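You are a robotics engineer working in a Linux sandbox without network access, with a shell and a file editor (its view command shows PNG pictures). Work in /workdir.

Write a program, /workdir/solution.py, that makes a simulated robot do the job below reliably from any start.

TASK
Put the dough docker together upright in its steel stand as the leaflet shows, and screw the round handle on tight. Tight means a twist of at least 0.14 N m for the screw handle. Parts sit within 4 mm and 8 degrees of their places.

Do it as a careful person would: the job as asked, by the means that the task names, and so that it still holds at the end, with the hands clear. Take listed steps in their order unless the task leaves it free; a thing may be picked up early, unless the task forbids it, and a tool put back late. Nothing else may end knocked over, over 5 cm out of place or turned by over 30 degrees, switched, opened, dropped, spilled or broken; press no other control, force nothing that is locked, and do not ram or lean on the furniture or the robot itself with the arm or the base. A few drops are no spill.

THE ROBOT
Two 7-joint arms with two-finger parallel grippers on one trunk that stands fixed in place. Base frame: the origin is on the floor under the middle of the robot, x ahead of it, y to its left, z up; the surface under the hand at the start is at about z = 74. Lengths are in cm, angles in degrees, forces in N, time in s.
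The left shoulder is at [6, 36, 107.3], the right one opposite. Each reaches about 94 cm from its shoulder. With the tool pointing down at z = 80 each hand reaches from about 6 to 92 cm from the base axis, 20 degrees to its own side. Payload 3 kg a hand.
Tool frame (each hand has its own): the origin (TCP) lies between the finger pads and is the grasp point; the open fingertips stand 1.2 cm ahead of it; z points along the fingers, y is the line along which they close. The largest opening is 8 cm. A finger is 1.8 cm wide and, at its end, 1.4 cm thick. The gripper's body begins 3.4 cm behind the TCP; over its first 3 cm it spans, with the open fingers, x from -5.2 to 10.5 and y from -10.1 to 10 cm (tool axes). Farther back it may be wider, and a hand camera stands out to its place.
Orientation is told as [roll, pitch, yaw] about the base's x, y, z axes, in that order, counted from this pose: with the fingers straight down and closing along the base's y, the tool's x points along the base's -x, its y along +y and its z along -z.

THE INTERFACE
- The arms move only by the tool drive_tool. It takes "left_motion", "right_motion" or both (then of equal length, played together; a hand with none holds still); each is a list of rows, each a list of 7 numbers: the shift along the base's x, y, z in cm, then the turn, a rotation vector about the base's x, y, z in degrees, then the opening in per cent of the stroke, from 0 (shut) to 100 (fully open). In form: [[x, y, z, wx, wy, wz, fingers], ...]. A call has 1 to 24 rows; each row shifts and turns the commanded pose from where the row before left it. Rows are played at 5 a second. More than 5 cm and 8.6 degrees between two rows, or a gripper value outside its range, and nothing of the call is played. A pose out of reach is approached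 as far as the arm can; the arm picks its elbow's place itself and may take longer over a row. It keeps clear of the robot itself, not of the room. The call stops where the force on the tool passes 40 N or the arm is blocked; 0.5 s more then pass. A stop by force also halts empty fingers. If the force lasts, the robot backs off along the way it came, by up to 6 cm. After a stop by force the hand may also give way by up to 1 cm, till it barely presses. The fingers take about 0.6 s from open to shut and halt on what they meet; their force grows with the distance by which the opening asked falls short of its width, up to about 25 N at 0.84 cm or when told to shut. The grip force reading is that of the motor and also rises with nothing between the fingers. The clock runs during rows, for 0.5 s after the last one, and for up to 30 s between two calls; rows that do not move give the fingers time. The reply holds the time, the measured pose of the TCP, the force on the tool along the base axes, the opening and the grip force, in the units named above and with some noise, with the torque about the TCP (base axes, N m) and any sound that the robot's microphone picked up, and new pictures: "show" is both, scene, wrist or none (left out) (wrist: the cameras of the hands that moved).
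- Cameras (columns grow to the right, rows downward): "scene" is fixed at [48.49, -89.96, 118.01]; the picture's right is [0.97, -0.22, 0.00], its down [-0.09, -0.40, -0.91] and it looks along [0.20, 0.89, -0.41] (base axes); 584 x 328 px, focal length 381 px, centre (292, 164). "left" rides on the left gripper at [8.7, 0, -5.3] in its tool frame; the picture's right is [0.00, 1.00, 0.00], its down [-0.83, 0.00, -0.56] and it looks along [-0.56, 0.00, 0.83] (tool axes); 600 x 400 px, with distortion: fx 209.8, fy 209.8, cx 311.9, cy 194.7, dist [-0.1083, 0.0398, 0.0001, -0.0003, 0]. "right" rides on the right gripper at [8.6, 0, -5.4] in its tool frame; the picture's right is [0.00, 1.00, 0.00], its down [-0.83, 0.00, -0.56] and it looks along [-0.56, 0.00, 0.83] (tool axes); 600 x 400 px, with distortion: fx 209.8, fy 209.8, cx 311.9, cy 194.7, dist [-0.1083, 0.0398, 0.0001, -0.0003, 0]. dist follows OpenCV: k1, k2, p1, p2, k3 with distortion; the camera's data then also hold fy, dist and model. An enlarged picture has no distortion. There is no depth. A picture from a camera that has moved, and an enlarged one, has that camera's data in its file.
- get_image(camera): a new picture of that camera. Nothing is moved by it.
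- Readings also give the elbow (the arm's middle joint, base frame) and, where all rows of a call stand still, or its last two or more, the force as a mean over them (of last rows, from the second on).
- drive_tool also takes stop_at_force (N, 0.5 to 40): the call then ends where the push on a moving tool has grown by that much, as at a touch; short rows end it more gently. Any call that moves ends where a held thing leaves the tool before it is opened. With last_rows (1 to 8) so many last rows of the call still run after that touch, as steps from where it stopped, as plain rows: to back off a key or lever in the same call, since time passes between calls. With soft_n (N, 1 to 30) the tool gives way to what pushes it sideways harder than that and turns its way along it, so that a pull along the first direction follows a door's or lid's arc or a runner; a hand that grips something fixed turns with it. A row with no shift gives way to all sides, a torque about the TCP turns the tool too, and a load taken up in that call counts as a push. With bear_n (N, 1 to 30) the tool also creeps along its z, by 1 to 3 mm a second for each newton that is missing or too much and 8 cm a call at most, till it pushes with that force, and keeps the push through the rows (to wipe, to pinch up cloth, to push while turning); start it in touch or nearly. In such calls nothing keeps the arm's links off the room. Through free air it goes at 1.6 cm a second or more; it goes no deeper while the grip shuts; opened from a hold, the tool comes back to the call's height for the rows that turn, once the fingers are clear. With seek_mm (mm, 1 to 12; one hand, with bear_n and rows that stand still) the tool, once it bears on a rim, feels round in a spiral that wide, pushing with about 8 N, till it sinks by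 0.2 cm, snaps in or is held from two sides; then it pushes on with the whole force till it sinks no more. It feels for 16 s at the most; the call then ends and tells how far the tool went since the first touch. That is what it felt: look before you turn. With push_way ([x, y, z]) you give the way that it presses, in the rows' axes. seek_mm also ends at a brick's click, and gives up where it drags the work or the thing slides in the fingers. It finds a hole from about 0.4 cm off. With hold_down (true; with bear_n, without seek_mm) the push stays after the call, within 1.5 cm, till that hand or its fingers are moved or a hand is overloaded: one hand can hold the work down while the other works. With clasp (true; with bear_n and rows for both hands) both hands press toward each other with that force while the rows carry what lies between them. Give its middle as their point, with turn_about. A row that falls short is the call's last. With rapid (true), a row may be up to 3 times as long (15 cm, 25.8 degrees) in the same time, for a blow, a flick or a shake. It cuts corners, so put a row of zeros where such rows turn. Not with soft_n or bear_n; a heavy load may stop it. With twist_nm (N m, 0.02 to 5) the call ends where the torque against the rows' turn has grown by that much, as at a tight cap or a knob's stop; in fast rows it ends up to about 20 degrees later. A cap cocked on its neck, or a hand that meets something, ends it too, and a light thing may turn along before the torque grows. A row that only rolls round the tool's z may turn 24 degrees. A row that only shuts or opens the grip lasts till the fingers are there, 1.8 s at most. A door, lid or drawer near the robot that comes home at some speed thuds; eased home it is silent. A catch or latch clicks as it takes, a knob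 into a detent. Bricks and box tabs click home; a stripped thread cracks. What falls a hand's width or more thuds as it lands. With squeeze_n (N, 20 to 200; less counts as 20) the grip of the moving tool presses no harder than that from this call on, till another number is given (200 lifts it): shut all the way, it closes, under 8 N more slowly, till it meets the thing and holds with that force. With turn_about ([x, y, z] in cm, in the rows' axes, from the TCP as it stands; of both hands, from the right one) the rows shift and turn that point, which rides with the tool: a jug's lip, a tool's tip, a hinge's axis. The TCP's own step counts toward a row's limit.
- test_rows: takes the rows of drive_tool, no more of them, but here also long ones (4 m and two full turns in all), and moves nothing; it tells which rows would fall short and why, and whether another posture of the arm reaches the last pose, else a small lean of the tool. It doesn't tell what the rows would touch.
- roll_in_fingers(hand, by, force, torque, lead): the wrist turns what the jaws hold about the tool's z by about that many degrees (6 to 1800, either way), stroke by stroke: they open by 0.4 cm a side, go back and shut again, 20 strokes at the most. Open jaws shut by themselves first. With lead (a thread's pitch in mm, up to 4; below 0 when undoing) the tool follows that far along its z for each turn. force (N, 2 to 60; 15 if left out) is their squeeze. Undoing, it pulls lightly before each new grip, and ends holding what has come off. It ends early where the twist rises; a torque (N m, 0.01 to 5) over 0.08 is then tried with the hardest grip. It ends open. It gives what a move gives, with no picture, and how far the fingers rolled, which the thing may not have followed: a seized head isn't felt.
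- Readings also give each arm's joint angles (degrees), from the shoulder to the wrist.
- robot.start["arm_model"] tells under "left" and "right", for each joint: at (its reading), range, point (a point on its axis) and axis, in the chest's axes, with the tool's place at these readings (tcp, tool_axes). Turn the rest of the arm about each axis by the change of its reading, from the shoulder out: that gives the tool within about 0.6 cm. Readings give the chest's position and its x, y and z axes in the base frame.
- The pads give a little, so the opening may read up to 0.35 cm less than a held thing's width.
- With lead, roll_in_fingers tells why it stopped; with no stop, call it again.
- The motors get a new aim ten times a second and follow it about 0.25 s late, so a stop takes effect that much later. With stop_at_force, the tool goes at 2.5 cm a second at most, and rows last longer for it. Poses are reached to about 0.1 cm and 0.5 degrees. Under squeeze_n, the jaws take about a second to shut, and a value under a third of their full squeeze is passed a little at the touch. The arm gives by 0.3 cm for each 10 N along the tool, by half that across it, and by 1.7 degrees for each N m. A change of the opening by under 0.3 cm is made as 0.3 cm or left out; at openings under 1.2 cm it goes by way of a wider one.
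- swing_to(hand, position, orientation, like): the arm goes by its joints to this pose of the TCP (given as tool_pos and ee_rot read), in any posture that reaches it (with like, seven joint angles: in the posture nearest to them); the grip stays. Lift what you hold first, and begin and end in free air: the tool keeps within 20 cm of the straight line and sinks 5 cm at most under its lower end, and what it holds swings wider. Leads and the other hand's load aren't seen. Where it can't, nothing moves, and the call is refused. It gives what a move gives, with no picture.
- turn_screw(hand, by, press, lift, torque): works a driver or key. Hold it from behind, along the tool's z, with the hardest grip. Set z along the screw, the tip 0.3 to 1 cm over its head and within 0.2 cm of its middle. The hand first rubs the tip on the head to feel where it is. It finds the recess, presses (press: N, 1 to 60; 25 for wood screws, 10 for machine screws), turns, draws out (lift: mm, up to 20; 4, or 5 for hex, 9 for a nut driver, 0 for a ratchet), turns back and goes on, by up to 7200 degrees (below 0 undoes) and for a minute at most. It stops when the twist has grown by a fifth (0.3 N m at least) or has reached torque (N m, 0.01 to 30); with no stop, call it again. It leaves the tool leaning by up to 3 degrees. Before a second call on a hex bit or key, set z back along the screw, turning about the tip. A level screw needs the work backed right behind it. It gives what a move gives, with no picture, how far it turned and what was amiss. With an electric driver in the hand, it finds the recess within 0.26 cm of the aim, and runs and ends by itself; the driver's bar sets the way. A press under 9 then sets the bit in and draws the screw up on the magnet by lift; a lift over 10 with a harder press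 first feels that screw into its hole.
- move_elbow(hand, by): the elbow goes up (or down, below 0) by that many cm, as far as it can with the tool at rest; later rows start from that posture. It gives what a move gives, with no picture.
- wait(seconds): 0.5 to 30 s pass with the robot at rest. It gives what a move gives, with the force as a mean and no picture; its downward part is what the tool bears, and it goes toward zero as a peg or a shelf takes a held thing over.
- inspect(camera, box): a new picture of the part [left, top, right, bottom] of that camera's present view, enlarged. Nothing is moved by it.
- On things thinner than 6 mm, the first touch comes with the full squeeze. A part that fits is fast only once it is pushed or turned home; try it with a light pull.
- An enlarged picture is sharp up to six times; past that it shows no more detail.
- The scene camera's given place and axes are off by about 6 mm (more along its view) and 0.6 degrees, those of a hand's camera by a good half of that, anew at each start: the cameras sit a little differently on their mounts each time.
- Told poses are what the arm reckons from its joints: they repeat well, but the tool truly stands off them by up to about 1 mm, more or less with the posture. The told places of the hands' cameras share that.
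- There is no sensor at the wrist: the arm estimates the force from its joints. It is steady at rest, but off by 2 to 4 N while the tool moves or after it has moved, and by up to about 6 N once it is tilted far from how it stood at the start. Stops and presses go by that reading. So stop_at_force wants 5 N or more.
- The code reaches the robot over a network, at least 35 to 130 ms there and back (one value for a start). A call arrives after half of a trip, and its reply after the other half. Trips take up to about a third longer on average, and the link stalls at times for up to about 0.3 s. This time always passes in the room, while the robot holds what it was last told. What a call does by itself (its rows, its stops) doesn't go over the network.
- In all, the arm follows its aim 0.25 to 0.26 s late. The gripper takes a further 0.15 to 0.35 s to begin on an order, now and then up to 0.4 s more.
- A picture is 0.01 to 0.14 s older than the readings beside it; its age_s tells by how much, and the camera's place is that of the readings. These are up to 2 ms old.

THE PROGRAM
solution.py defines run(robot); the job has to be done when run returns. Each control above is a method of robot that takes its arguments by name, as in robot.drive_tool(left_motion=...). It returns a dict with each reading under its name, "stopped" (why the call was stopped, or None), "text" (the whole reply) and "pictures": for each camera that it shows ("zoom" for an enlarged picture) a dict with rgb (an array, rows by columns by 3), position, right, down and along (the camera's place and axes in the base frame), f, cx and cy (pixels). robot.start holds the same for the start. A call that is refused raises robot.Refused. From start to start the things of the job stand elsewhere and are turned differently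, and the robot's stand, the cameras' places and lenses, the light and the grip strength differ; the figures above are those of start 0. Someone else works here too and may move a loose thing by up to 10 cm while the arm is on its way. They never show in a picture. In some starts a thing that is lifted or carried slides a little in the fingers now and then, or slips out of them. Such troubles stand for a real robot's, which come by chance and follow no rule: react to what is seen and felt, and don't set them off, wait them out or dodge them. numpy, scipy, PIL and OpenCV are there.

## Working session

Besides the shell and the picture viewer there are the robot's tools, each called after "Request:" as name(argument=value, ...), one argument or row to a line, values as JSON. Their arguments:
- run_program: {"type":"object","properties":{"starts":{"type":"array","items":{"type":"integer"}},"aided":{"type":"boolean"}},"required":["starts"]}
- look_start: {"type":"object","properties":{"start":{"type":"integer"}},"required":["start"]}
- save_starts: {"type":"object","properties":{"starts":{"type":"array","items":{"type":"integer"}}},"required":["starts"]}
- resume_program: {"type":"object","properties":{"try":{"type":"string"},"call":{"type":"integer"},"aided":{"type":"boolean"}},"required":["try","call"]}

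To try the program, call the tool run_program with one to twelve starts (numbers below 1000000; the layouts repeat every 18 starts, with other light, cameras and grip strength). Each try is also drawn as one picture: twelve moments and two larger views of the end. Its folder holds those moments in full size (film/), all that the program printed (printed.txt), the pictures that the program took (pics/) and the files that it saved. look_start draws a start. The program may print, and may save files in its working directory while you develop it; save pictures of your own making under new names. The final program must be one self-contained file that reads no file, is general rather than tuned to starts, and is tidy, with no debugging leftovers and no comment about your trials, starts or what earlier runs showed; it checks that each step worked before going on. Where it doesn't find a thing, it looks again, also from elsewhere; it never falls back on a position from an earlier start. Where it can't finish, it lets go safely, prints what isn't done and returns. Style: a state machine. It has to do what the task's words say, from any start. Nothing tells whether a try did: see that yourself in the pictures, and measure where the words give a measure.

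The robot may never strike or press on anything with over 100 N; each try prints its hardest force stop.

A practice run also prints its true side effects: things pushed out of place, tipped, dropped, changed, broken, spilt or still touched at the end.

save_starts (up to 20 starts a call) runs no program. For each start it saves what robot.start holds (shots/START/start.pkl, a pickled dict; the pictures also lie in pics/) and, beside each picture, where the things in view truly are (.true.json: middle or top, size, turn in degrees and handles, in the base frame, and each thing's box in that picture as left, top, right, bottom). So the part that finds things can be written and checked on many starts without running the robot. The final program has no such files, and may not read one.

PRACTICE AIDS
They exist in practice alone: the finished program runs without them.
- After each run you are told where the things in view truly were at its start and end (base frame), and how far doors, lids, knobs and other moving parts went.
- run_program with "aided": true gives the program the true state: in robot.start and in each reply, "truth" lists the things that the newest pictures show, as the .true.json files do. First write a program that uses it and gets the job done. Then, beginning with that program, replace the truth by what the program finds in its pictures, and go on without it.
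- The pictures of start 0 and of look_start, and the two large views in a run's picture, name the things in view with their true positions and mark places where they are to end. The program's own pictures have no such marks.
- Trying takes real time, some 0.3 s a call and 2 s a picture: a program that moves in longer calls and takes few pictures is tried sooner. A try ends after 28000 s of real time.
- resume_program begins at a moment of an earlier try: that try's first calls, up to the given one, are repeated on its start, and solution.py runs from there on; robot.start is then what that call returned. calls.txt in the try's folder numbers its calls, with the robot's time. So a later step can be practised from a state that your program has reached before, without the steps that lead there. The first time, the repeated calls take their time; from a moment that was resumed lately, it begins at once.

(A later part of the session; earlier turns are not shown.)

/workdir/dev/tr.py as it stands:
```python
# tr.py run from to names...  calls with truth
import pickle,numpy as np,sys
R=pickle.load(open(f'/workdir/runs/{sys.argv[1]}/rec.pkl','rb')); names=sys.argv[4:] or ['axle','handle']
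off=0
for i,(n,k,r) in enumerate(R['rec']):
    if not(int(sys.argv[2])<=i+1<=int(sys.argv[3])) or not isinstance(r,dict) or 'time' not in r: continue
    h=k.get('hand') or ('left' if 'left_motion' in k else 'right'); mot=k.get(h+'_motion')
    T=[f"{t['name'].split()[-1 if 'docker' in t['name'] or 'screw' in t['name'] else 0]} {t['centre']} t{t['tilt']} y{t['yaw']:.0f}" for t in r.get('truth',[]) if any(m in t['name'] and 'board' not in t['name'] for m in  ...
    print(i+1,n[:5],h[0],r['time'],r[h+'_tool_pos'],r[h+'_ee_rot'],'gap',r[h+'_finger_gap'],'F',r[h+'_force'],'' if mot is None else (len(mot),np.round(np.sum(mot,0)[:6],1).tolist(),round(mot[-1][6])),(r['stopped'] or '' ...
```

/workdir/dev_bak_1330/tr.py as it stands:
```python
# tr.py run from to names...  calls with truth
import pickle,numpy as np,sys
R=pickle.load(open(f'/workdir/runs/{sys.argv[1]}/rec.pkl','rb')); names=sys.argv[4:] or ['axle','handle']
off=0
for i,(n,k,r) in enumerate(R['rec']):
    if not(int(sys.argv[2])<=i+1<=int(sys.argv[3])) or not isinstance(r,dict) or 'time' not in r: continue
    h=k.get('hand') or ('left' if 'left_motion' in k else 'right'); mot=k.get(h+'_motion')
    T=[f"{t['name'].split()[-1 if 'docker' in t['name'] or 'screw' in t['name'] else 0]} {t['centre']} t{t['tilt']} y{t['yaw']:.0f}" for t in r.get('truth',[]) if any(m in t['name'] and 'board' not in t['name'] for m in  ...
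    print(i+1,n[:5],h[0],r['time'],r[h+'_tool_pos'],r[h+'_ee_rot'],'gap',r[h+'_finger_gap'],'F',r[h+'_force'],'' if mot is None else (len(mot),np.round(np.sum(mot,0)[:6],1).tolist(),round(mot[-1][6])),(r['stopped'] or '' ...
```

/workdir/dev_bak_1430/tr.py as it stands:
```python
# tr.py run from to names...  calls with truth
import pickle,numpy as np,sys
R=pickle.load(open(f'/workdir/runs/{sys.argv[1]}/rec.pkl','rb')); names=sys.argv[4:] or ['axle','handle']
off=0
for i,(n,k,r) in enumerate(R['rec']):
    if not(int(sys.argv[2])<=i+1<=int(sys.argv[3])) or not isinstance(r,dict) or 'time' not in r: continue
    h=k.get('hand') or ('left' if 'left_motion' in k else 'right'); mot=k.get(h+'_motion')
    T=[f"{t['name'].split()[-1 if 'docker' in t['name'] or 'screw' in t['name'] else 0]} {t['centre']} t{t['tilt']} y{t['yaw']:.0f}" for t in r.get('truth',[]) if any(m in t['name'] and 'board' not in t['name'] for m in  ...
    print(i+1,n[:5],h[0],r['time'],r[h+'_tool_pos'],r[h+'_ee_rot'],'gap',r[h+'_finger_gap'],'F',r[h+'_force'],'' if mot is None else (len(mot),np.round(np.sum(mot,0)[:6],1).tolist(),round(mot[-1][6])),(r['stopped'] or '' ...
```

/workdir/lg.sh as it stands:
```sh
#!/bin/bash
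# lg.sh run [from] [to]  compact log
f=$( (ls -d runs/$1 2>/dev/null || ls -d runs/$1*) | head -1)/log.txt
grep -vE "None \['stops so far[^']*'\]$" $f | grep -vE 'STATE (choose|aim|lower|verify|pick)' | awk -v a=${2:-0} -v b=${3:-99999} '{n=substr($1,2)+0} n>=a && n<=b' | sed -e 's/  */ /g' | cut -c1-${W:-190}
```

```bash
cd /workdir && export OMP_NUM_THREADS=1 OPENBLAS_NUM_THREADS=1; cat dev/rv.py | head -50; python3 dev/tr.py 022_start54 150 166 "screw handle" | head -30; python3 dev/rv.py 022_start54 2 1 f26 f25 f38
```

```text
# usage: rv.py run cols scale  item...   (item: fN = fit N (all its views), N = view index)
exec(open('/workdir/dev/tl.py').read())
KINDS={k.name:k for k in [GUIDE, SPACER, PIN_WHEEL, HANDLE, AXLE, STAND, LEAFLET, AXLE_BOARD, PIN_BOARD]}
SHAPES={**{n:k.shape for n,k in KINDS.items()},'tip':axle_shape(-6),'socket':SOCKET}
def rec(run):
    import glob
    d=run if os.path.isdir(run) else (glob.glob(f'/workdir/runs/{run}')+glob.glob(f'/workdir/runs/{run}*'))[0]
    return pickle.load(open(d+'/rec.pkl','rb'))
def getview(R,i):
    pics=R['rec'][i][2]['pictures']; p=pics.get('zoom') or list(pics.values())[0]
    m=R['views'].get(i); v=View(p,m['tone']) if m else View(p); v.idx=i
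    if m: v.camera,v.tool,v.gap,v.side=m['camera'],m['tool'],m['gap'],m['side']; v.hidden=np.unpackbits(m['hidden'])[:v.hidden.size].reshape(v.hidden.shape)
    return v
def label(im,t):
    cv2.putText(im,t,(4,20),cv2.FONT_HERSHEY_SIMPLEX,.7,(0,0,0),4); cv2.putText(im,t,(4,20),cv2.FONT_HERSHEY_SIMPLEX,.7,(255,255,0),1); return im
if __name__=='__main__' and len(sys.argv)>4:
    R=rec(sys.argv[1]); ims=[]
    for it in sys.argv[4:]:
        if it[0] in 'fl':
            f=R['fits'][int(it[1:])]
            for i in (f[1] if it[0]=='f' else f[1][-1:]): ims.append(label(draw(getview(R,i),[(SHAPES[f[0]],f[2])]),f'{it} v{i} {f[3]:.2f}'))
        else: ims.append(label(draw(getview(R,int(it)),[]),it))
    sheet(ims,int(sys.argv[2]),float(sys.argv[3]))
150 drive l 191.6 [73.99, -6.19, 105.05] [0.3, -59.9, -96.6] gap 2.32 F [-0.8, 1.1, -1.8] (4, [12.6, 0.8, 0.0, 0.0, 0.0, 0.0], 0)   | handle [73.9, -6.8, 106.6] t0 y-18
151 move_ l 192.4 [74.0, -6.16, 105.1] [0.4, -59.9, -96.6] gap 2.32 F [-0.3, 1.1, -2.1]    | handle [73.9, -6.8, 106.6] t0 y-18
154 drive l 193.9 [69.5, -8.18, 99.08] [0.0, -58.7, -96.2] gap 2.32 F [-1.0, 1.4, -2.6] (3, [-4.5, -2.0, -6.0, 1.0, -0.2, 0.1], 0)   | handle [69.4, -8.8, 100.6] t1 y-18
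155 move_ l 195.1 [69.51, -8.16, 99.15] [0.0, -58.7, -96.2] gap 2.32 F [0.1, 2.7, -2.3]    | handle [69.4, -8.8, 100.6] t1 y-18
156 drive l 196.3 [69.51, -8.14, 97.12] [-0.1, -58.7, -96.1] gap 2.32 F [-0.2, 1.1, -1.5] (3, [0.0, 0.0, -2.0, 0.0, 0.0, 0.0], 0)   | handle [69.4, -8.8, 98.6] t1 y-18
157 drive l 197.0 [69.52, -8.11, 97.13] [-0.1, -58.7, -96.1] gap 2.32 F [0.0, 0.9, -1.7] (1, [0.0, 0.1, -0.1, -0.1, -0.1, -0.2], 0)   | handle [69.5, -8.7, 98.6] t1 y-18
158 drive l 197.8 [69.58, -8.0, 96.99] [0.5, -59.2, -96.9] gap 2.32 F [-0.9, -0.8, -1.8] (1, [0.0, 0.0, -0.1, -0.1, -0.1, -0.2], 0)   | handle [69.5, -8.6, 98.5] t0 y-18
159 drive l 198.5 [69.53, -8.11, 97.05] [0.6, -58.7, -97.0] gap 2.32 F [0.4, 0.2, -3.6] (1, [-0.0, -0.1, 0.1, 0.4, 0.2, 0.1], 0)   | handle [69.5, -8.7, 98.6] t1 y-18
160 drive l 199.7 [69.54, -8.07, 96.64] [0.9, -58.9, -97.3] gap 2.32 F [-0.5, -0.1, -1.3] (1, [0.0, 0.0, -1.8, 0.0, 0.0, 0.0], 0) stopped in row 1 (left hand): the force on the tool changed   | handle [69.4, -8.7, 98.1] t1 y-18
161 drive l 216.8 [69.79, -8.08, 96.62] [0.5, -58.8, -97.9] gap 2.32 F [-1.0, 1.1, 4.9] (3, [0, 0, 0, 0, 0, 0], 0)   | handle [69.7, -8.7, 98.1] t1 y-19
162 drive l 217.9 [69.78, -8.12, 96.63] [0.7, -58.6, -97.3] gap 2.32 F [-1.1, 1.3, 0.8] (1, [0.0, 0.0, -1.4, 0.0, 0.0, 0.0], 0) stopped in row 1 (left hand): the force on the tool changed   | handle [69.7, -8.8, 98.2] t1 y-18
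163 drive l 235.1 [70.1, -8.24, 96.62] [0.5, -58.9, -98.2] gap 2.32 F [-1.7, 1.6, 3.3] (3, [0, 0, 0, 0, 0, 0], 0)   | handle [70.0, -8.9, 98.2] t1 y-19
164 drive l 236.1 [70.08, -8.27, 96.62] [0.0, -58.6, -96.9] gap 2.32 F [0.0, 0.8, -0.4] (1, [0.0, 0.0, -1.4, 0.0, 0.0, 0.0], 0) stopped in row 1 (left hand): the force on the tool changed   | handle [70.0, -8.9, 98.1] t1 y-18
165 drive l 253.1 [70.19, -8.2, 96.62] [0.0, -58.9, -96.2] gap 2.32 F [-1.0, 1.1, 2.4] (3, [0, 0, 0, 0, 0, 0], 0)   | handle [70.1, -8.9, 98.1] t1 y-18
166 drive l 254.2 [70.16, -8.18, 101.39] [0.1, -58.6, -96.7] gap 2.32 F [-0.3, 1.2, -3.6] (3, [0.0, 0.0, 5.0, 0.0, 0.0, 0.0], 0)   | handle [70.1, -8.9, 102.9] t1 y-18
```

View /tmp/m.png

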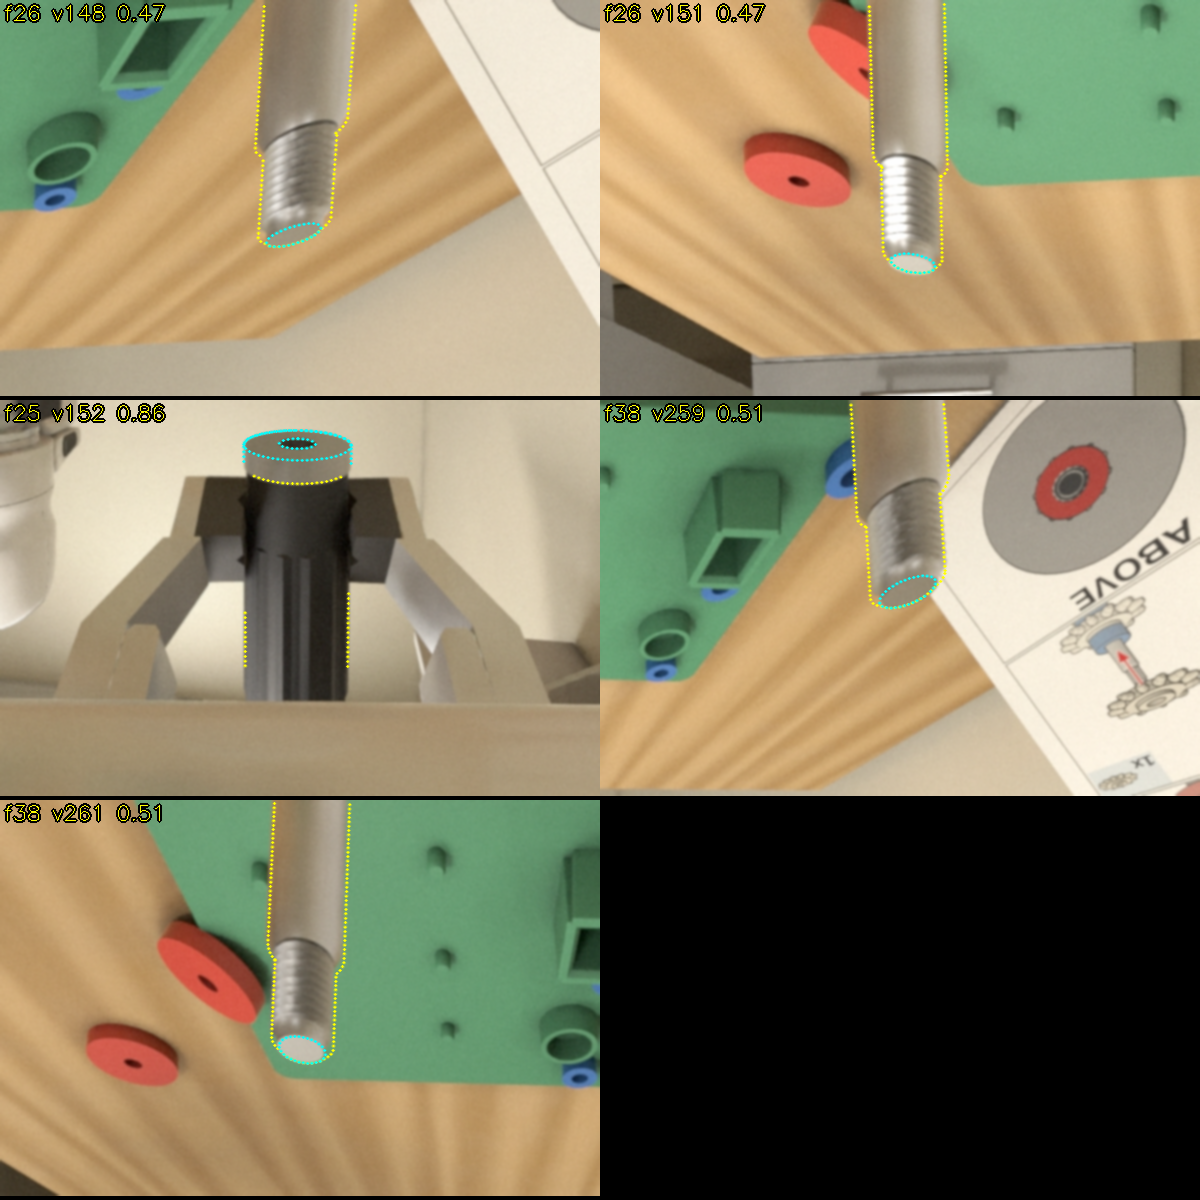

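```bash
cd /workdir && grep -h seek_mm runs/0{1,2}*/log.txt | grep -o "went since.*" | sed -e 's/\[[-0-9., ]*\]/[]/; s/[0-9.]\+/N/g' | sort | uniq -c | sort -rn | head; grep -c seek_mm runs/0{1,2}*/log.txt | grep -v ":0"; cat dev/drops.py | head -40
```

```text
     29 went since the first touch: []']
      5 went since the first touch: []', 'stopped in row N (right hand): it sank and bears again, or is held from two sides; the commanded pose is now the measured one']
      1 went since the first touch: []', 'stops so far: N, the hardest at N N']
      1 went since the first touch: []', 'stops so far: N, the hardest at N N', 'stopped in row N (right hand): it sank and bears again, or is held from two sides; the commanded pose is now the measured one']
      1 went since the first touch: []', 'stopped in row N (left hand): it sank and bears again, or is held from two sides; the commanded pose is now the measured one']
runs/012_start1/log.txt:2
runs/016_start40/log.txt:1
runs/020_start46/log.txt:3
runs/020_start49/log.txt:1
runs/020_start51/log.txt:1
runs/021_start55/log.txt:1
runs/021_start62/log.txt:1
runs/021_start63/log.txt:1
runs/021_start64/log.txt:9
runs/022_start54/log.txt:9
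runs/022_start55/log.txt:3
runs/022_start66/log.txt:2
runs/022_start69/log.txt:3
import pickle,sys,glob,re
import numpy as np
np.set_printoptions(precision=1,suppress=True,linewidth=220)
NM={'axle':'docker axle','handle':'screw handle'}
for run in sorted(sum((glob.glob(f'/workdir/runs/{a}*') for a in sys.argv[1:]),[])):
    d=pickle.load(open(f'{run}/rec.pkl','rb')); L=open(f'{run}/log.txt').read().split('\n')
    stand=np.array([t['centre'] for t in d['start']['truth'] if 'stand' in t['name']][0])*[1,1,0]
    for k,l in enumerate(L):
        m=re.match(r'\[(\d+) t\d+\] (?:DROPPED (.*?) (\(.*\)) \[(.*)\]|SETBACK the (.*) slipped)',l)
        if not m or (m[5] and 'DROPPED' in L[k-1]+L[k-2]): continue
        i=int(m[1]); name=m[2] or m[5]; name=NM.get(name,name)
        old={tuple(t['centre']) for x in d['rec'][max(0,i-14):i-8] if isinstance(x[2],dict) for t in x[2].get('truth',[]) if t['name']==name}|{tuple(t['centre']) for t in d['start']['truth']}
        new={(tuple((t['centre']-stand).round(1).tolist()),t['tilt']) for x in d['rec'][i+6:i+20] if isinstance(x[2],dict) for t in x[2].get('truth',[]) if t['name']==name and min(np.linalg.norm(np.subtract(t['centre'],o)) for o in old)>.4 and np.hypot(*(t['centre']-stand)[:2])>.5}
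        nxt=[re.sub(r' +',' ',x)[:110] for x in L[k+1:] if ' plan ' in x][:1]
        print(run[-7:],i,name,(m[3] or 'natural')[:14],np.array((m[4] or '0 0 0').split()[:3],float)-stand,'->',list(new)[:2],*nxt)
```

```bash
cd /workdir && for s in 55 57 69; do echo == $s; W=200 ./lg.sh 022_start$s | grep -v move_elbow | grep -v swing_to | awk '/plan handle/{p=1} p||/SETBACK|seek/' | head -32; done
```

```text
== 55
[106 t121] plan handle right [ 66.33 -29.52 77.51 15.23 -9.8 13.11] held [1.67 0. 0.84] tau 80 gap 3.2 cost 10.9 without [] (6.6s)
[108 t132] fit#21 handle [79, 81, 107] [ 64.76 -29.6 76.41] axis [-0.96 -0.27 -0. ] tilt 90.0 yaw 105.0 score 0.78 (0.1s)
[120 t146] inhand#22 handle [119] [ 1.73 -0.06 0.67] moved [ 0.02 -0.06 -0.22] [ 0.26 -0.95 1.4 ] scores [0.61 0.69 0.44 0.26] gap 2.34
[120 t146] mouth#23 [116, 118] [64.56 -3.45 94.57] axis [ 0. -0. 1.] tilt 0.3 yaw -0.3 score 0.52
[128 t160] drive_tool right {'stop_at_force': 7} pos [65.13, -4.26, 96.56] [9.7, 80.7, -48.6] F [-0.1, 0.1, -1.3] T [0.43, 0.0, 0.23] gap 2.32 | stopped in row 1 (right hand): the force on the tool ch
[129 t176] drive_tool right {'bear_n': 5, 'seek_mm': 3, 'push_way': [0, 0, -1]} pos [65.33, -4.15, 96.55] [10.6, 80.9, -47.6] F [-1.1, 0.5, 1.2] T [0.51, 0.08, 0.29] gap 2.32 | None ['the right tool w
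[130 t178] drive_tool right {'stop_at_force': 7} pos [65.38, -4.14, 96.55] [10.2, 80.9, -48.1] F [-0.4, -0.1, -1.8] T [0.54, 0.07, 0.26] gap 2.32 | stopped in row 1 (right hand): the force on the tool
[131 t195] drive_tool right {'bear_n': 5, 'seek_mm': 3, 'push_way': [0, 0, -1]} pos [65.59, -4.18, 96.58] [9.4, 80.8, -50.3] F [0.1, -0.8, 4.9] T [0.47, 0.06, 0.3] gap 2.32 | None ['the right tool wen
[132 t196] drive_tool right {'stop_at_force': 7} pos [65.64, -4.23, 96.58] [10.4, 80.9, -48.6] F [-0.3, 0.4, -0.7] T [0.49, -0.04, 0.25] gap 2.32 | stopped in row 1 (right hand): the force on the tool
[133 t213] drive_tool right {'bear_n': 5, 'seek_mm': 3, 'push_way': [0, 0, -1]} pos [65.94, -4.16, 96.55] [8.3, 80.9, -50.5] F [-0.3, 0.6, 3.9] T [0.34, 0.07, 0.32] gap 2.32 | None ['the right tool we
[133 t213] SETBACK the handle caught -0.1 cm down its way
[133 t213] STATE recover 10
[141 t218] inhand#24 handle [140] [1.72 0.02 0.72] moved [-0. 0.07 0.05] [ 0.69 0.16 -0.92] scores [0.82 0.82 0.23 0.3 ] gap 2.32
[141 t218] mouth#25 [136, 139] [64.49 -3.55 94.54] axis [-0. 0.02 1. ] tilt 0.9 yaw -0.2 score 0.61
[148 t226] drive_tool right {'stop_at_force': 7} pos [65.05, -4.37, 96.0] [5.4, 80.9, -53.3] F [-0.2, 0.2, -0.1] T [0.27, -0.01, 0.15] gap 2.32 | stopped in row 1 (right hand): the force on the tool c
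[150 t229] STATE screw 10
[156 t242] drive_tool left {'bear_n': 5, 'twist_nm': 0.25} pos [64.49, -3.62, 99.19] [0.1, 0.1, -45.5] F [-2.3, 0.2, 4.8] T [0.27, -0.04, -0.14] gap 2.34 | None []
[157 t244] STATE tighten 10
[160 t298] roll_in_fingers left {'hand': 'left', 'by': 900, 'force': 20, 'torque': 0.25, 'lead': 1.25} pos [64.51, -3.4, 99.05] [0.1, -0.2, 134.5] F [-1.4, -0.2, -0.9] T [0.11, -0.1, 0.0] gap 3.74 | N
[164 t361] roll_in_fingers left {'hand': 'left', 'by': 900, 'force': 20, 'torque': 0.25, 'lead': 1.25} pos [64.44, -3.46, 98.98] [-0.5, 0.1, 134.2] F [-0.2, -1.9, -1.2] T [0.27, -0.28, -0.01] gap 3.74
[168 t398] roll_in_fingers left {'hand': 'left', 'by': 900, 'force': 20, 'torque': 0.25, 'lead': 1.25} pos [64.48, -3.51, 99.18] [0.1, -0.3, -95.9] F [-1.0, 0.5, -1.3] T [0.12, -0.19, 0.0] gap 3.74 | 
[171 t413] roll_in_fingers left {'hand': 'left', 'by': 900, 'force': 20, 'torque': 0.25, 'lead': 1.25} pos [64.45, -3.6, 99.27] [0.0, 0.0, -110.1] F [-2.4, 0.3, -1.3] T [0.29, -0.28, -0.11] gap 3.65 |
[178 t421] fit#26 handle [175, 177] [64.52 -3.48 96.85] axis [-0. 0. 1.] tilt 0.2 yaw -4.6 score 0.66 (0.1s)
[178 t421] STATE finish 11
== 57
[110 t138] plan handle right [ 71.68 -34.66 76.98 -0. 30.87 110.3 ] held [-1.56 0. -0.32] tau 60 gap 4.2 cost 3.7 without [] (3.0s)
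[112 t145] fit#18 handle [79, 81, 111] [ 71.05 -33.27 76.49] axis [-0.35 0.94 -0.01] tilt 90.8 yaw -154.3 score 0.69 (0.1s)
[124 t160] inhand#19 handle [123] [-1.6 -0.08 -0.17] moved [-0.02 -0.07 0.08] [-0.36 1.81 0.51] scores [0.69 0.69 0.51 0.55] gap 2.33
[124 t160] mouth#20 [119, 122] [69.4 -8.42 94.66] axis [ 0.01 -0. 1. ] tilt 0.3 yaw -0.2 score 0.37
[124 t160] SETBACK the axle is not where it was
[124 t160] STATE recover 10
[131 t165] inhand#21 handle [130] [-1.62 -0.05 -0.15] moved [-0.02 0.02 0.02] [0.28 0.05 0.37] scores [0.68 0.68 0.45 0.38] gap 2.33
[131 t165] mouth#22 [126, 129] [69.38 -8.43 94.66] axis [ 0.01 -0. 1. ] tilt 0.4 yaw -0.2 score 0.41
[138 t173] drive_tool right {'stop_at_force': 7} pos [69.44, -9.05, 95.97] [-0.9, -61.4, 95.0] F [-1.8, 0.8, 1.9] T [-0.14, -0.16, 0.0] gap 2.31 | stopped in row 1 (right hand): the force on the tool 
[140 t176] STATE screw 10
[144 t191] drive_tool left {} pos [65.71, -2.24, 104.15] [0.1, 0.3, 87.7] F [1.1, -1.2, -2.1] T [0.03, 0.13, -0.02] gap 7.98 | None ['left hand out of reach, approached as far as the arm can: row 10 (
[145 t192] drive_tool left {} pos [65.6, -2.44, 104.05] [0.2, -0.1, 87.6] F [-0.1, 0.0, 0.3] T [-0.14, 0.03, 0.07] gap 7.98 | None ['left hand out of reach, approached as far as the arm can: row 1 (ro
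[146 t192] drive_tool left {} pos [65.6, -2.45, 104.06] [0.2, -0.1, 87.6] F [-0.2, -0.1, 0.2] T [-0.14, 0.02, 0.06] gap 7.98 | None ['left hand out of reach, approached as far as the arm can: row 1 (r
[147 t193] drive_tool left {} pos [65.6, -2.45, 104.05] [0.2, -0.1, 87.6] F [0.0, 0.0, 0.2] T [-0.13, 0.04, 0.06] gap 7.98 | None ['left hand out of reach, approached as far as the arm can: row 1 (row
[147 t193] SETBACK the left arm fell short of its pose
[147 t193] STATE recover 10
[154 t206] fit#23 handle [150, 153] [69.53 -8.43 97.54] axis [-0.01 0. 1. ] tilt 0.4 yaw 2.0 score 0.71 (0.1s)
[154 t206] SETBACK the handle is not screwed home
[154 t206] STATE recover 10
[154 t206] STATE screw 10
[156 t214] drive_tool left {} pos [68.29, -9.62, 104.31] [-0.3, 0.2, 96.8] F [-0.9, -1.8, 0.0] T [0.1, -0.02, 0.1] gap 7.98 | None ['left hand out of reach, approached as far as the arm can: row 5 (ro
[157 t215] drive_tool left {} pos [68.22, -9.62, 104.24] [-0.2, 0.2, 96.3] F [-0.5, -2.1, -0.7] T [0.1, 0.06, 0.06] gap 7.98 | None ['left hand out of reach, approached as far as the arm can: row 1 (r
[158 t216] drive_tool left {} pos [68.15, -9.55, 104.26] [-0.3, 0.2, 95.8] F [-0.5, -1.8, 0.0] T [0.09, -0.03, 0.02] gap 7.98 | None ['left hand out of reach, approached as far as the arm can: row 1 (
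[159 t216] drive_tool left {} pos [68.09, -9.46, 104.24] [-0.2, 0.2, 95.3] F [-0.4, -1.9, 0.4] T [0.07, 0.01, 0.04] gap 7.98 | None ['left hand out of reach, approached as far as the arm can: row 1 (r
[159 t216] SETBACK the left arm fell short of its pose
[159 t216] STATE recover 10
[166 t229] fit#24 handle [162, 165] [69.52 -8.47 97.53] axis [-0. -0. 1.] tilt 0.2 yaw -0.6 score 0.71 (0.1s)
[166 t229] SETBACK the handle is not screwed home
[166 t229] STATE recover 10
[166 t229] STATE screw 10
[168 t237] drive_tool left {} pos [70.15, -6.78, 104.25] [-0.2, 0.2, 99.6] F [-0.2, -0.3, -0.5] T [-0.03, 0.19, 0.04] gap 7.98 | None ['left hand out of reach, approached as far as the arm can: row 5 
[169 t238] drive_tool left {} pos [70.09, -6.85, 104.29] [-0.2, 0.2, 98.6] F [-0.5, -0.9, -2.2] T [0.05, 0.02, 0.04] gap 7.98 | None ['left hand out of reach, approached as far as the arm can: row 1 (
== 69
[101 t139] drive_tool right {'bear_n': 5, 'seek_mm': 3, 'push_way': [0, 0, -1]} pos [64.15, -3.85, 98.77] [2.0, -4.3, 10.7] F [-0.5, 0.6, 3.5] T [0.11, -0.03, 0.27] gap 0.72 | None ['the right tool we
[103 t157] drive_tool right {'bear_n': 5, 'seek_mm': 3, 'push_way': [0, 0, -1]} pos [64.12, -4.04, 98.75] [1.9, -4.5, 9.5] F [0.8, 0.6, 3.5] T [0.18, 0.16, 0.06] gap 0.72 | None ['the right tool went 
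[105 t175] drive_tool right {'bear_n': 5, 'seek_mm': 3, 'push_way': [0, 0, -1]} pos [64.15, -4.36, 98.74] [2.1, -4.4, 10.4] F [-1.1, 1.3, 4.3] T [0.15, 0.17, 0.25] gap 0.68 | None ['the right tool wen
[105 t175] SETBACK the axle caught 0.7 cm down its way
[123 t194] plan handle right [ 71.59 -12.1 75.67 0. -10.64 -1.52] held [ 3.02 0. -0.14] tau 80 gap 2.9 cost 16.6 without [] (9.5s)
[125 t206] fit#20 handle [80, 82, 124] [ 68.49 -12.05 75.25] axis [-1. 0.03 -0.01] tilt 90.4 yaw 83.8 score 0.69 (0.1s)
[136 t222] inhand#21 handle [135] [2.97 0.01 0.01] moved [-0.07 0. 0.24] [ 0.62 -3.47 1.01] scores [0.75 0.74 0.37 0.2 ] gap 2.36
[136 t222] mouth#22 [132, 134] [64.54 -3.46 94.63] axis [ 0. -0.01 1. ] tilt 0.4 yaw 0.5 score 0.55
[136 t222] STATE set_down 10
[138 t227] inhand#23 handle [137] [ 2.98 -0.02 0.31] moved [ 0.01 -0.03 0.3 ] [ 0.28 -3.06 -0.46] scores [0.87 0.87 0.47 0.18] gap 2.36
[143 t233] STATE measure 10
[149 t240] fit#24 handle [145, 148] [ 74.1 -49.97 75.18] axis [-0.26 -0.97 -0.01] tilt 90.3 yaw 153.0 score 0.69 (0.9s)
[149 t240] plan handle right [ 74.76 -47.56 75.74 0. -20.28 75.14] held [ 2.52 0. -0.39] tau 70 gap 4.2 cost 3.6 without [] (2.7s)
[152 t249] fit#25 handle [145, 148, 151] [ 74. -50. 75.2] axis [-0.26 -0.97 -0.01] tilt 90.4 yaw 159.1 score 0.69 (0.0s)
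[164 t264] inhand#26 handle [163] [ 2.51 0.07 -0.49] moved [ 0.03 0.07 -0.14] [-1.21 0.57 1.67] scores [0.82 0.82 0.16 0.15] gap 2.36
[164 t264] mouth#27 [160, 162] [64.53 -3.56 94.61] axis [-0.01 0.01 1. ] tilt 0.7 yaw 0.0 score 0.45
[170 t272] drive_tool right {'stop_at_force': 7} pos [64.69, -3.94, 95.18] [2.9, 69.5, -66.6] F [1.3, -2.2, -1.2] T [0.3, 0.2, 0.31] gap 2.36 | stopped in row 1 (right hand): the force on the tool cha
[172 t274] STATE screw 10
[182 t291] drive_tool left {'bear_n': 5, 'twist_nm': 0.25} pos [64.54, -3.52, 99.3] [-0.2, 0.0, -44.8] F [-1.7, 1.3, 4.4] T [-0.01, -0.23, -0.1] gap 2.32 | None []
[183 t293] STATE tighten 10
[186 t350] roll_in_fingers left {'hand': 'left', 'by': 900, 'force': 20, 'torque': 0.25, 'lead': 1.25} pos [64.53, -3.45, 99.04] [-0.2, 0.5, 134.8] F [-1.2, 0.3, 0.0] T [-0.1, -0.2, -0.09] gap 3.72 | 
[190 t416] roll_in_fingers left {'hand': 'left', 'by': 900, 'force': 20, 'torque': 0.25, 'lead': 1.25} pos [64.43, -3.6, 99.05] [-0.3, -0.1, 135.0] F [-1.9, 0.0, -0.4] T [0.03, -0.23, -0.23] gap 3.72 
[196 t458] roll_in_fingers left {'hand': 'left', 'by': 900, 'force': 20, 'torque': 0.25, 'lead': 1.25} pos [64.43, -3.53, 99.22] [0.1, -0.3, -92.6] F [0.2, 0.1, -1.0] T [-0.06, 0.03, -0.05] gap 3.64 |
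[199 t475] roll_in_fingers left {'hand': 'left', 'by': 900, 'force': 20, 'torque': 0.25, 'lead': 1.25} pos [64.5, -3.59, 99.33] [-0.2, -0.1, -120.3] F [-1.9, 1.1, -1.8] T [-0.18, -0.33, 0.01] gap 3.72
[206 t484] fit#28 handle [203, 205] [64.47 -3.52 96.87] axis [-0. 0. 1.] tilt 0.1 yaw 3.8 score 0.72 (0.1s)
[206 t484] STATE finish 11
```

```bash
cd /workdir && W=220 ./lg.sh 022_start69 82 122 | grep -v move_elbow; python3 dev/tr.py 022_start69 84 122 "docker axle" | cut -c1-250
```

```text
[83 t101] fit#13 handle [80, 82] [ 68.6 -12.03 75.26] axis [-1. 0.03 -0.01] tilt 90.5 yaw 80.7 score 0.71 (1.4s)
[83 t101] plan axle right [ 70.58 -22.03 92.12 -0.05 -0.17 14.6 ] held [ 0. 0. -2.7] tau 0 gap 2.8 cost 0.9 without [] (0.7s)
[85 t106] fit#14 axle [32, 34, 84] [ 70.58 -22.01 94.8 ] axis [-0. -0. 1.] tilt 0.2 yaw -0.5 score 0.58 (0.1s)
[94 t114] inhand#15 axle [93] [-0.45 -0.09 0.51] moved [-0.46 -0.08 3.23] [ 1.83 4.79 -4.58] scores [0.11 0.11 0.23 0.2 ] gap 0.68
[94 t114] mouth#16 [90, 92] [64.73 -3.46 73.89] axis [0. 0. 1.] tilt 0.0 yaw 0.0 score 0.72
[100 t122] drive_tool right {'stop_at_force': 7} pos [64.27, -3.57, 98.78] [1.7, -4.5, 10.2] F [-0.2, 1.5, -0.5] T [-0.47, -0.12, 0.08] gap 0.72 | stopped in row 1 (right hand): the force on the tool changed by as much a
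[101 t139] drive_tool right {'bear_n': 5, 'seek_mm': 3, 'push_way': [0, 0, -1]} pos [64.15, -3.85, 98.77] [2.0, -4.3, 10.7] F [-0.5, 0.6, 3.5] T [0.11, -0.03, 0.27] gap 0.72 | None ['the right tool went since the first t
[102 t140] drive_tool right {'stop_at_force': 7} pos [64.16, -3.8, 98.77] [1.9, -4.1, 10.7] F [-1.1, -0.3, 1.0] T [0.11, -0.03, 0.16] gap 0.72 | stopped in row 1 (right hand): the force on the tool changed by as much as 
[103 t157] drive_tool right {'bear_n': 5, 'seek_mm': 3, 'push_way': [0, 0, -1]} pos [64.12, -4.04, 98.75] [1.9, -4.5, 9.5] F [0.8, 0.6, 3.5] T [0.18, 0.16, 0.06] gap 0.72 | None ['the right tool went since the first touc
[104 t158] drive_tool right {'stop_at_force': 7} pos [64.15, -4.08, 98.75] [2.0, -4.3, 9.7] F [1.2, 1.0, 1.8] T [0.16, 0.26, 0.06] gap 0.72 | stopped in row 1 (right hand): the force on the tool changed by as much as was
[105 t175] drive_tool right {'bear_n': 5, 'seek_mm': 3, 'push_way': [0, 0, -1]} pos [64.15, -4.36, 98.74] [2.1, -4.4, 10.4] F [-1.1, 1.3, 4.3] T [0.15, 0.17, 0.25] gap 0.68 | None ['the right tool went since the first to
[105 t175] SETBACK the axle caught 0.7 cm down its way
[105 t175] STATE recover 0
[111 t180] inhand#17 axle [110] [-0.15 -0.06 0.14] moved [ 0.3 0.02 -0.37] [-2.27 -2.48 -0.29] scores [0.74 0.74 0.08 0.15] gap 0.68
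[111 t180] mouth#18 [107, 109] [64.73 -3.43 73.91] axis [0. 0. 1.] tilt 0.0 yaw 0.0 score 0.77
84 drive r 105.5 [70.62, -22.08, 97.24] [-0.1, -0.1, 14.8] gap 2.8 F [-1.6, 0.5, 1.4] (9, [13.2, -19.6, -1.8, 0.0, -0.2, -6.4], 35)   | axle [70.5, -22.0, 85.0] t0 y-90
86 drive r 106.5 [70.55, -21.98, 95.1] [-0.1, -0.1, 14.3] gap 2.8 F [0.1, 1.0, 0.2] (1, [0.0, 0.0, -2.1, 0.0, 0.0, -0.1], 35)   | axle [70.5, -22.0, 85.0] t0 y-90
87 drive r 108.2 [70.59, -22.03, 92.08] [-0.1, -0.1, 14.3] gap 2.8 F [-1.4, 0.1, 0.4] (1, [0.0, -0.0, -3.1, 0.0, 0.0, 0.0], 35)   | axle [70.5, -22.0, 85.0] t0 y-90
88 drive r 109.4 [70.59, -22.03, 92.08] [-0.1, -0.1, 14.3] gap 0.96 F [-1.4, 0.3, 0.5] (1, [0.0, 0.0, 0.0, 0.0, 0.0, 0.0], 0)   | axle [70.5, -22.0, 85.0] t0 y-90
89 drive r 111.0 [70.54, -22.02, 96.55] [-0.1, -0.1, 14.3] gap 0.96 F [0.4, 0.7, -1.7] (5, [0.0, 0.0, 4.5, 0.0, 0.0, 0.0], 0)   | axle [70.5, -22.0, 89.5] t0 y-90
90 drive r 112.3 [68.4, -18.44, 99.01] [0.2, 0.0, 15.3] gap 0.64 F [-0.2, 0.2, -1.6] (3, [-2.1, 3.6, 2.5, -0.1, 0.2, 0.9], 0)   | axle [68.7, -18.3, 88.4] t1 y-83
92 drive r 114.5 [56.84, 5.97, 99.0] [0.2, 0.0, 15.3] gap 0.68 F [-1.1, -1.0, -1.6] (8, [-11.6, 24.4, 0.0, 0.0, 0.0, 0.0], 0)   | axle [56.6, 5.5, 88.4] t4 y-85
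95 drive r 116.8 [64.21, -3.51, 101.44] [1.8, -4.6, 10.1] gap 0.64 F [-0.5, 1.6, -0.9] (6, [7.3, -9.5, 2.5, 3.0, -4.2, -5.0], 0)   | axle [64.6, -3.3, 90.6] t1 y-93
96 drive r 118.0 [64.26, -3.44, 99.84] [1.9, -4.8, 10.1] gap 0.64 F [0.0, 1.3, 4.5] (3, [0.0, 0.0, -2.0, 0.0, 0.0, 0.0], 0)   | axle [64.7, -3.2, 89.0] t1 y-93
97 drive r 118.7 [64.21, -3.49, 99.84] [2.0, -5.1, 10.1] gap 0.64 F [-0.4, 1.5, 9.8] (1, [-0.0, -0.0, -0.3, 0.0, 0.2, 0.1], 0)   | axle [64.7, -3.2, 89.0] t1 y-93
98 drive r 119.5 [64.27, -3.45, 99.84] [2.2, -4.4, 10.2] gap 0.64 F [0.1, 1.2, 11.7] (1, [0.0, 0.0, -0.3, -0.1, 0.4, 0.1], 0)   | axle [64.7, -3.2, 89.0] t1 y-93
99 drive r 120.2 [64.3, -3.44, 99.83] [2.1, -4.9, 10.2] gap 0.64 F [-1.0, 1.0, 16.5] (1, [-0.0, -0.0, -0.3, -0.2, -0.3, -0.0], 0)   | axle [64.7, -3.2, 89.0] t1 y-93
100 drive r 121.7 [64.27, -3.57, 98.78] [1.7, -4.5, 10.2] gap 0.72 F [-0.2, 1.5, -0.5] (3, [0.0, 0.0, -5.0, 0.0, 0.0, 0.0], 0) stopped in row 1 (right hand): the force on the tool changed  | axle [64.6, -3.3, 89.0] t1 y-95
101 drive r 138.6 [64.15, -3.85, 98.77] [2.0, -4.3, 10.7] gap 0.72 F [-0.5, 0.6, 3.5] (3, [0, 0, 0, 0, 0, 0], 0)   | axle [64.5, -3.4, 89.0] t3 y-93
102 drive r 139.7 [64.16, -3.8, 98.77] [1.9, -4.1, 10.7] gap 0.72 F [-1.1, -0.3, 1.0] (1, [0.0, 0.0, -3.9, 0.0, 0.0, 0.0], 0) stopped in row 1 (right hand): the force on the tool changed  | axle [64.5, -3.4, 89.0] t2 y-93
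103 drive r 156.8 [64.12, -4.04, 98.75] [1.9, -4.5, 9.5] gap 0.72 F [0.8, 0.6, 3.5] (3, [0, 0, 0, 0, 0, 0], 0)   | axle [64.5, -3.5, 89.0] t3 y-94
104 drive r 157.9 [64.15, -4.08, 98.75] [2.0, -4.3, 9.7] gap 0.72 F [1.2, 1.0, 1.8] (1, [0.0, 0.0, -3.9, 0.0, 0.0, 0.0], 0) stopped in row 1 (right hand): the force on the tool changed  | axle [64.4, -3.6, 89.0] t3 y-94
105 drive r 174.8 [64.15, -4.36, 98.74] [2.1, -4.4, 10.4] gap 0.68 F [-1.1, 1.3, 4.3] (3, [0, 0, 0, 0, 0, 0], 0)   | axle [64.5, -3.8, 88.9] t3 y-93
106 drive r 176.1 [64.18, -4.39, 103.6] [1.9, -4.4, 10.3] gap 0.68 F [0.6, -0.1, -0.8] (3, [0.0, 0.0, 5.0, 0.0, 0.0, 0.0], 0)   | axle [64.5, -3.9, 93.8] t3 y-93
107 drive r 177.6 [54.45, 1.66, 102.23] [1.7, -4.6, 10.3] gap 0.68 F [-0.3, -0.1, -1.4] (4, [-9.7, 6.0, -1.3, 0.1, -0.2, -0.1], 0)   | axle [54.9, 2.1, 92.4] t2 y-93
109 drive r 179.8 [73.55, -21.06, 102.24] [1.7, -4.5, 10.3] gap 0.68 F [-1.9, 0.5, -2.0] (8, [19.1, -22.6, 0.0, 0.0, 0.0, 0.0], 0)   | axle [73.9, -20.6, 92.4] t2 y-93
112 drive r 182.0 [64.5, -3.41, 101.14] [-0.2, -2.2, 10.0] gap 0.68 F [-1.7, -0.8, -2.5] (6, [-9.0, 17.6, -1.0, -2.6, 2.1, -0.4], 0)   | axle [64.6, -3.4, 91.3] t1 y-94
113 drive r 183.2 [64.53, -3.37, 99.19] [-0.5, -1.8, 10.0] gap 0.68 F [-0.6, 0.5, -2.4] (3, [0.0, 0.0, -2.0, 0.0, 0.0, 0.0], 0)   | axle [64.5, -3.4, 89.4] t2 y-94
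114 drive r 183.9 [64.59, -3.45, 99.28] [-0.2, -2.2, 10.0] gap 0.68 F [-1.5, 1.6, -2.7] (1, [0.0, -0.0, 0.0, 0.3, -0.3, -0.1], 0)   | axle [64.7, -3.4, 89.5] t1 y-94
115 drive r 184.7 [64.52, -3.35, 99.21] [-0.2, -2.2, 10.0] gap 0.68 F [-2.1, 1.4, -2.3] (1, [-0.0, 0.1, -0.0, -0.1, 0.0, -0.1], 0)   | axle [64.6, -3.4, 89.4] t1 y-94
116 drive r 185.5 [64.53, -3.36, 99.22] [-0.2, -2.2, 10.0] gap 0.68 F [-2.2, 1.4, -2.3] (1, [0.0, -0.0, 0.0, -0.1, 0.0, -0.1], 0)   | axle [64.6, -3.4, 89.4] t1 y-94
117 drive r 187.9 [64.56, -3.34, 94.66] [-0.3, -2.3, 9.7] gap 0.68 F [-1.8, 0.7, -0.1] (3, [0.0, 0.0, -4.7, 0.0, 0.0, 0.0], 0)   | axle [64.6, -3.4, 84.8] t1 y-92
118 drive r 189.5 [64.54, -3.35, 94.51] [-0.3, -2.3, 9.7] gap 8.0 F [-1.4, 1.1, -0.9] (1, [0.0, 0.0, 0.0, 0.0, 0.0, 0.0], 100)   | axle [64.5, -3.5, 84.8] t0 y-91
119 drive r 190.8 [64.58, -3.41, 100.04] [-0.3, -2.3, 9.7] gap 8.0 F [-0.5, 0.5, -0.6] (4, [0.0, 0.0, 5.5, 0.0, 0.0, 0.0], 100)   | axle [64.5, -3.5, 84.8] t0 y-91
120 drive r 192.3 [59.49, 3.24, 99.03] [-0.1, -0.2, 28.6] gap 8.0 F [-1.0, 0.9, -1.2] (4, [-5.1, 6.6, -1.0, -0.5, 2.1, 19.0], 100)   | axle [64.5, -3.5, 84.8] t0 y-91
122 drive r 194.1 [72.04, -12.39, 98.95] [-0.3, -0.2, 28.7] gap 8.0 F [-0.6, 1.1, -0.3] (6, [12.6, -15.5, 0.0, 0.0, 0.0, 0.0], 100)   | axle [64.5, -3.5, 84.8] t0 y-91
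```

```bash
cd /workdir && for r in 012_start1 016_start40 020_start46 020_start49 020_start51 021_start55 021_start62 021_start63 022_start66; do echo == $r; grep -B3 -A1 seek_mm runs/$r/log.txt | grep -vE "move_elbow|^--" | sed -e 's/  */ /g' -e "s/{'bear_n.*\]} /SEEK /" -e 's/T \[[^]]*\]//' | cut -c1-200; done
```

```text
== 012_start1
[225 t271] drive_tool right {} pos [64.52, -4.66, 96.29] [1.3, -28.1, 90.7] F [-1.5, 0.1, -0.5]  gap 1.96 | None ['stops so far: 1, the hardest at 40 N']
[225 t271] STATE lower 5
[226 t273] drive_tool right {'stop_at_force': 7} pos [64.56, -4.61, 94.57] [0.9, -28.4, 90.9] F [-2.1, -0.1, -0.4]  gap 1.96 | stopped in row 1 (right hand): the force on the tool changed by as much a
[227 t283] drive_tool right SEEK pos [64.62, -4.32, 89.22] [0.6, -28.5, 91.0] F [-2.3, 0.5, -1.7]  gap 1.96 | stopped in row 3 (right hand): it sank and bears again, or is held from two sides; the com
[228 t285] drive_tool right {'stop_at_force': 7} pos [64.62, -4.31, 92.58] [0.7, -28.5, 91.0] F [-0.4, 0.6, -2.2]  gap 1.96 | None ['stops so far: 1, the hardest at 40 N']
[446 t575] drive_tool right {} pos [64.45, -3.64, 100.59] [0.2, -5.7, 31.1] F [-0.2, 0.1, -2.3]  gap 2.32 | None ['stops so far: 1, the hardest at 40 N']
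[446 t575] STATE screw 10
[447 t577] drive_tool right {'stop_at_force': 7} pos [64.5, -3.63, 100.16] [0.2, -5.7, 31.1] F [1.5, -0.2, -1.0]  gap 2.32 | stopped in row 1 (right hand): the force on the tool changed by as much as 
[448 t594] drive_tool right SEEK pos [64.54, -3.97, 99.6] [0.9, -5.7, 31.6] F [-1.3, 2.3, 4.2]  gap 2.32 | None ['the right tool went since the first touch: [0.07, -0.33, -0.55]', 'stops so far: 1, th
[449 t595] drive_tool right {'stop_at_force': 7} pos [64.64, -3.93, 99.59] [0.8, -5.6, 31.2] F [0.2, 1.4, -1.6]  gap 2.32 | stopped in row 1 (right hand): the force on the tool changed by as much as w
== 016_start40
[207 t229] mouth#35 [203, 205] [64.53 -3.41 94.6 ] axis [-0. 0.01 1. ] tilt 0.4 yaw -0.1 score 0.55
[212 t234] STATE lower 4
[213 t236] drive_tool left {'stop_at_force': 7} pos [64.6, -3.6, 94.92] [-0.6, -0.2, -45.1] F [-0.1, -1.4, 0.5]  gap 5.26 | stopped in row 2 (left hand): the force on the tool changed by as much as wa
[214 t244] drive_tool left SEEK pos [64.57, -3.43, 91.23] [-0.5, -0.5, -45.1] F [-0.7, 0.7, 1.3]  gap 5.26 | stopped in row 3 (left hand): it sank and bears again, or is held from two sides; the comma
[217 t248] STATE verify 4
== 020_start46
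[475 t614] STATE lower 7
[476 t616] drive_tool right {'stop_at_force': 7} pos [64.57, -9.43, 96.07] [1.2, -44.7, 90.3] F [1.6, -4.8, 2.8]  gap 1.99 | stopped in row 1 (right hand): the force on the tool changed by as much as 
[477 t633] drive_tool right SEEK pos [64.83, -9.41, 95.9] [1.1, -45.1, 90.4] F [-1.3, -3.7, 9.9]  gap 1.99 | None ['the right tool went since the first touch: [0.23, 0.05, -0.03]']
[478 t634] drive_tool right {'stop_at_force': 7} pos [64.9, -9.43, 95.89] [0.9, -45.2, 90.6] F [-1.5, -4.9, 2.6]  gap 1.99 | stopped in row 1 (right hand): the force on the tool changed by as much as 
[479 t641] drive_tool right SEEK pos [65.14, -9.31, 94.89] [1.3, -44.8, 89.8] F [-1.1, -3.9, 2.6]  gap 1.99 | stopped in row 3 (right hand): it sank and bears again, or is held from two sides; the com
[480 t642] drive_tool right {'stop_at_force': 7} pos [65.15, -9.28, 94.89] [1.4, -44.8, 89.8] F [-0.4, -1.0, 2.1]  gap 1.99 | stopped in row 1 (right hand): the force on the tool changed by as much as
[481 t659] drive_tool right SEEK pos [65.14, -9.28, 94.88] [1.2, -45.2, 91.3] F [-0.4, -3.5, 6.6]  gap 1.99 | None ['the right tool went since the first touch: [-0.01, 0.0, 0.0]']
[481 t659] SETBACK the spacer caught 1.3 cm down its way
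== 020_start49
[173 t198] mouth#29 [169, 171] [64.54 1.51 94.6 ] axis [ 0. -0. 1.] tilt 0.1 yaw 0.0 score 0.59
[178 t203] STATE lower 3
[179 t205] drive_tool right {'stop_at_force': 7} pos [64.01, 1.2, 94.89] [0.2, 5.0, 38.3] F [0.8, 1.0, 0.0]  gap 2.09 | stopped in row 2 (right hand): the force on the tool changed by as much as was a
[180 t225] drive_tool right SEEK pos [64.09, 0.97, 91.26] [0.1, 4.4, 37.8] F [0.3, -0.2, 4.4]  gap 2.09 | None ['the right tool went since the first touch: [0.03, -0.23, 0.0]']
[183 t229] STATE verify 3
== 020_start51
[212 t243] mouth#27 [208, 210] [64.65 -3.5 73.9 ] axis [0. 0. 1.] tilt 0.0 yaw 0.0 score 0.66
[217 t250] STATE lower 0
[218 t251] drive_tool right {'stop_at_force': 7} pos [65.12, -3.6, 97.99] [0.0, 1.4, -1.6] F [0.9, -0.8, 0.4]  gap 0.95 | stopped in row 1 (right hand): the force on the tool changed by as much as was
[219 t260] drive_tool right SEEK pos [65.1, -3.57, 93.75] [-0.5, 1.5, -5.1] F [0.7, 2.1, 1.4]  gap 0.95 | stopped in row 3 (right hand): it sank and bears again, or is held from two sides; the command
[222 t264] STATE verify 0
== 021_start55
[318 t374] STATE lower 8
[319 t376] drive_tool left {'stop_at_force': 7} pos [64.39, -3.6, 94.97] [0.2, 9.6, -74.8] F [-1.0, 0.9, -1.2]  gap 5.26 | stopped in row 1 (left hand): the force on the tool changed by as much as was
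[320 t395] drive_tool left SEEK pos [64.71, -3.66, 92.43] [0.0, 9.5, -75.9] F [-1.0, 1.7, 5.7]  gap 5.26 | None ['the left tool went since the first touch: [0.25, -0.04, 0.0]']
[323 t399] STATE verify 8
== 021_start62
[260 t307] mouth#42 [255, 258] [64.37 -8.42 94.65] axis [ 0. -0. 1.] tilt 0.3 yaw -0.0 score 0.63
[265 t316] STATE lower 6
[266 t318] drive_tool left {'stop_at_force': 7} pos [64.33, -8.38, 94.94] [-0.1, 9.7, 44.8] F [-0.5, -0.2, -1.1]  gap 5.25 | stopped in row 2 (left hand): the force on the tool changed by as much as w
[267 t339] drive_tool left SEEK pos [64.44, -8.68, 91.21] [-0.3, 9.7, 44.1] F [-1.3, 1.6, 4.4]  gap 5.25 | None ['the left tool went since the first touch: [0.1, -0.27, 0.0]']
[270 t342] STATE verify 6
== 021_start63
[184 t233] mouth#32 [180, 182] [69.56 -3.45 94.54] axis [-0. -0. 1.] tilt 0.3 yaw -0.3 score 0.61
[186 t236] STATE lower 4
[187 t238] drive_tool right {'stop_at_force': 7} pos [69.65, -3.36, 94.92] [0.6, -0.8, 14.8] F [0.1, 0.3, 0.6]  gap 5.25 | stopped in row 2 (right hand): the force on the tool changed by as much as wa
[188 t248] drive_tool right SEEK pos [69.42, -3.34, 91.27] [0.6, -1.0, 14.8] F [1.8, 1.9, -0.7]  gap 5.25 | stopped in row 3 (right hand): it sank and bears again, or is held from two sides; the comma
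[191 t252] STATE verify 4
== 022_start66
[103 t140] STATE lower 0
[104 t141] drive_tool right {'stop_at_force': 7} pos [74.82, 11.77, 96.06] [-0.3, -18.7, 49.4] F [0.9, 1.1, 0.2]  gap 0.97 | stopped in row 1 (right hand): the force on the tool changed by as much as 
[105 t154] drive_tool right SEEK pos [74.67, 12.22, 92.82] [-1.4, -18.4, 46.0] F [0.1, -1.6, -0.5]  gap 0.97 | stopped in row 3 (right hand): it sank and bears again, or is held from two sides; the co
[106 t155] drive_tool right {'stop_at_force': 7} pos [74.7, 12.18, 92.64] [-1.4, -18.5, 46.0] F [-1.5, -0.7, -1.1]  gap 0.97 | stopped in row 1 (right hand): the force on the tool changed by as much a
[107 t160] drive_tool right SEEK pos [74.66, 12.03, 91.91] [-1.1, -18.9, 45.8] F [0.4, -0.1, 1.2]  gap 0.97 | stopped in row 3 (right hand): it sank and bears again, or is held from two sides; the com
[110 t164] STATE verify 0
```

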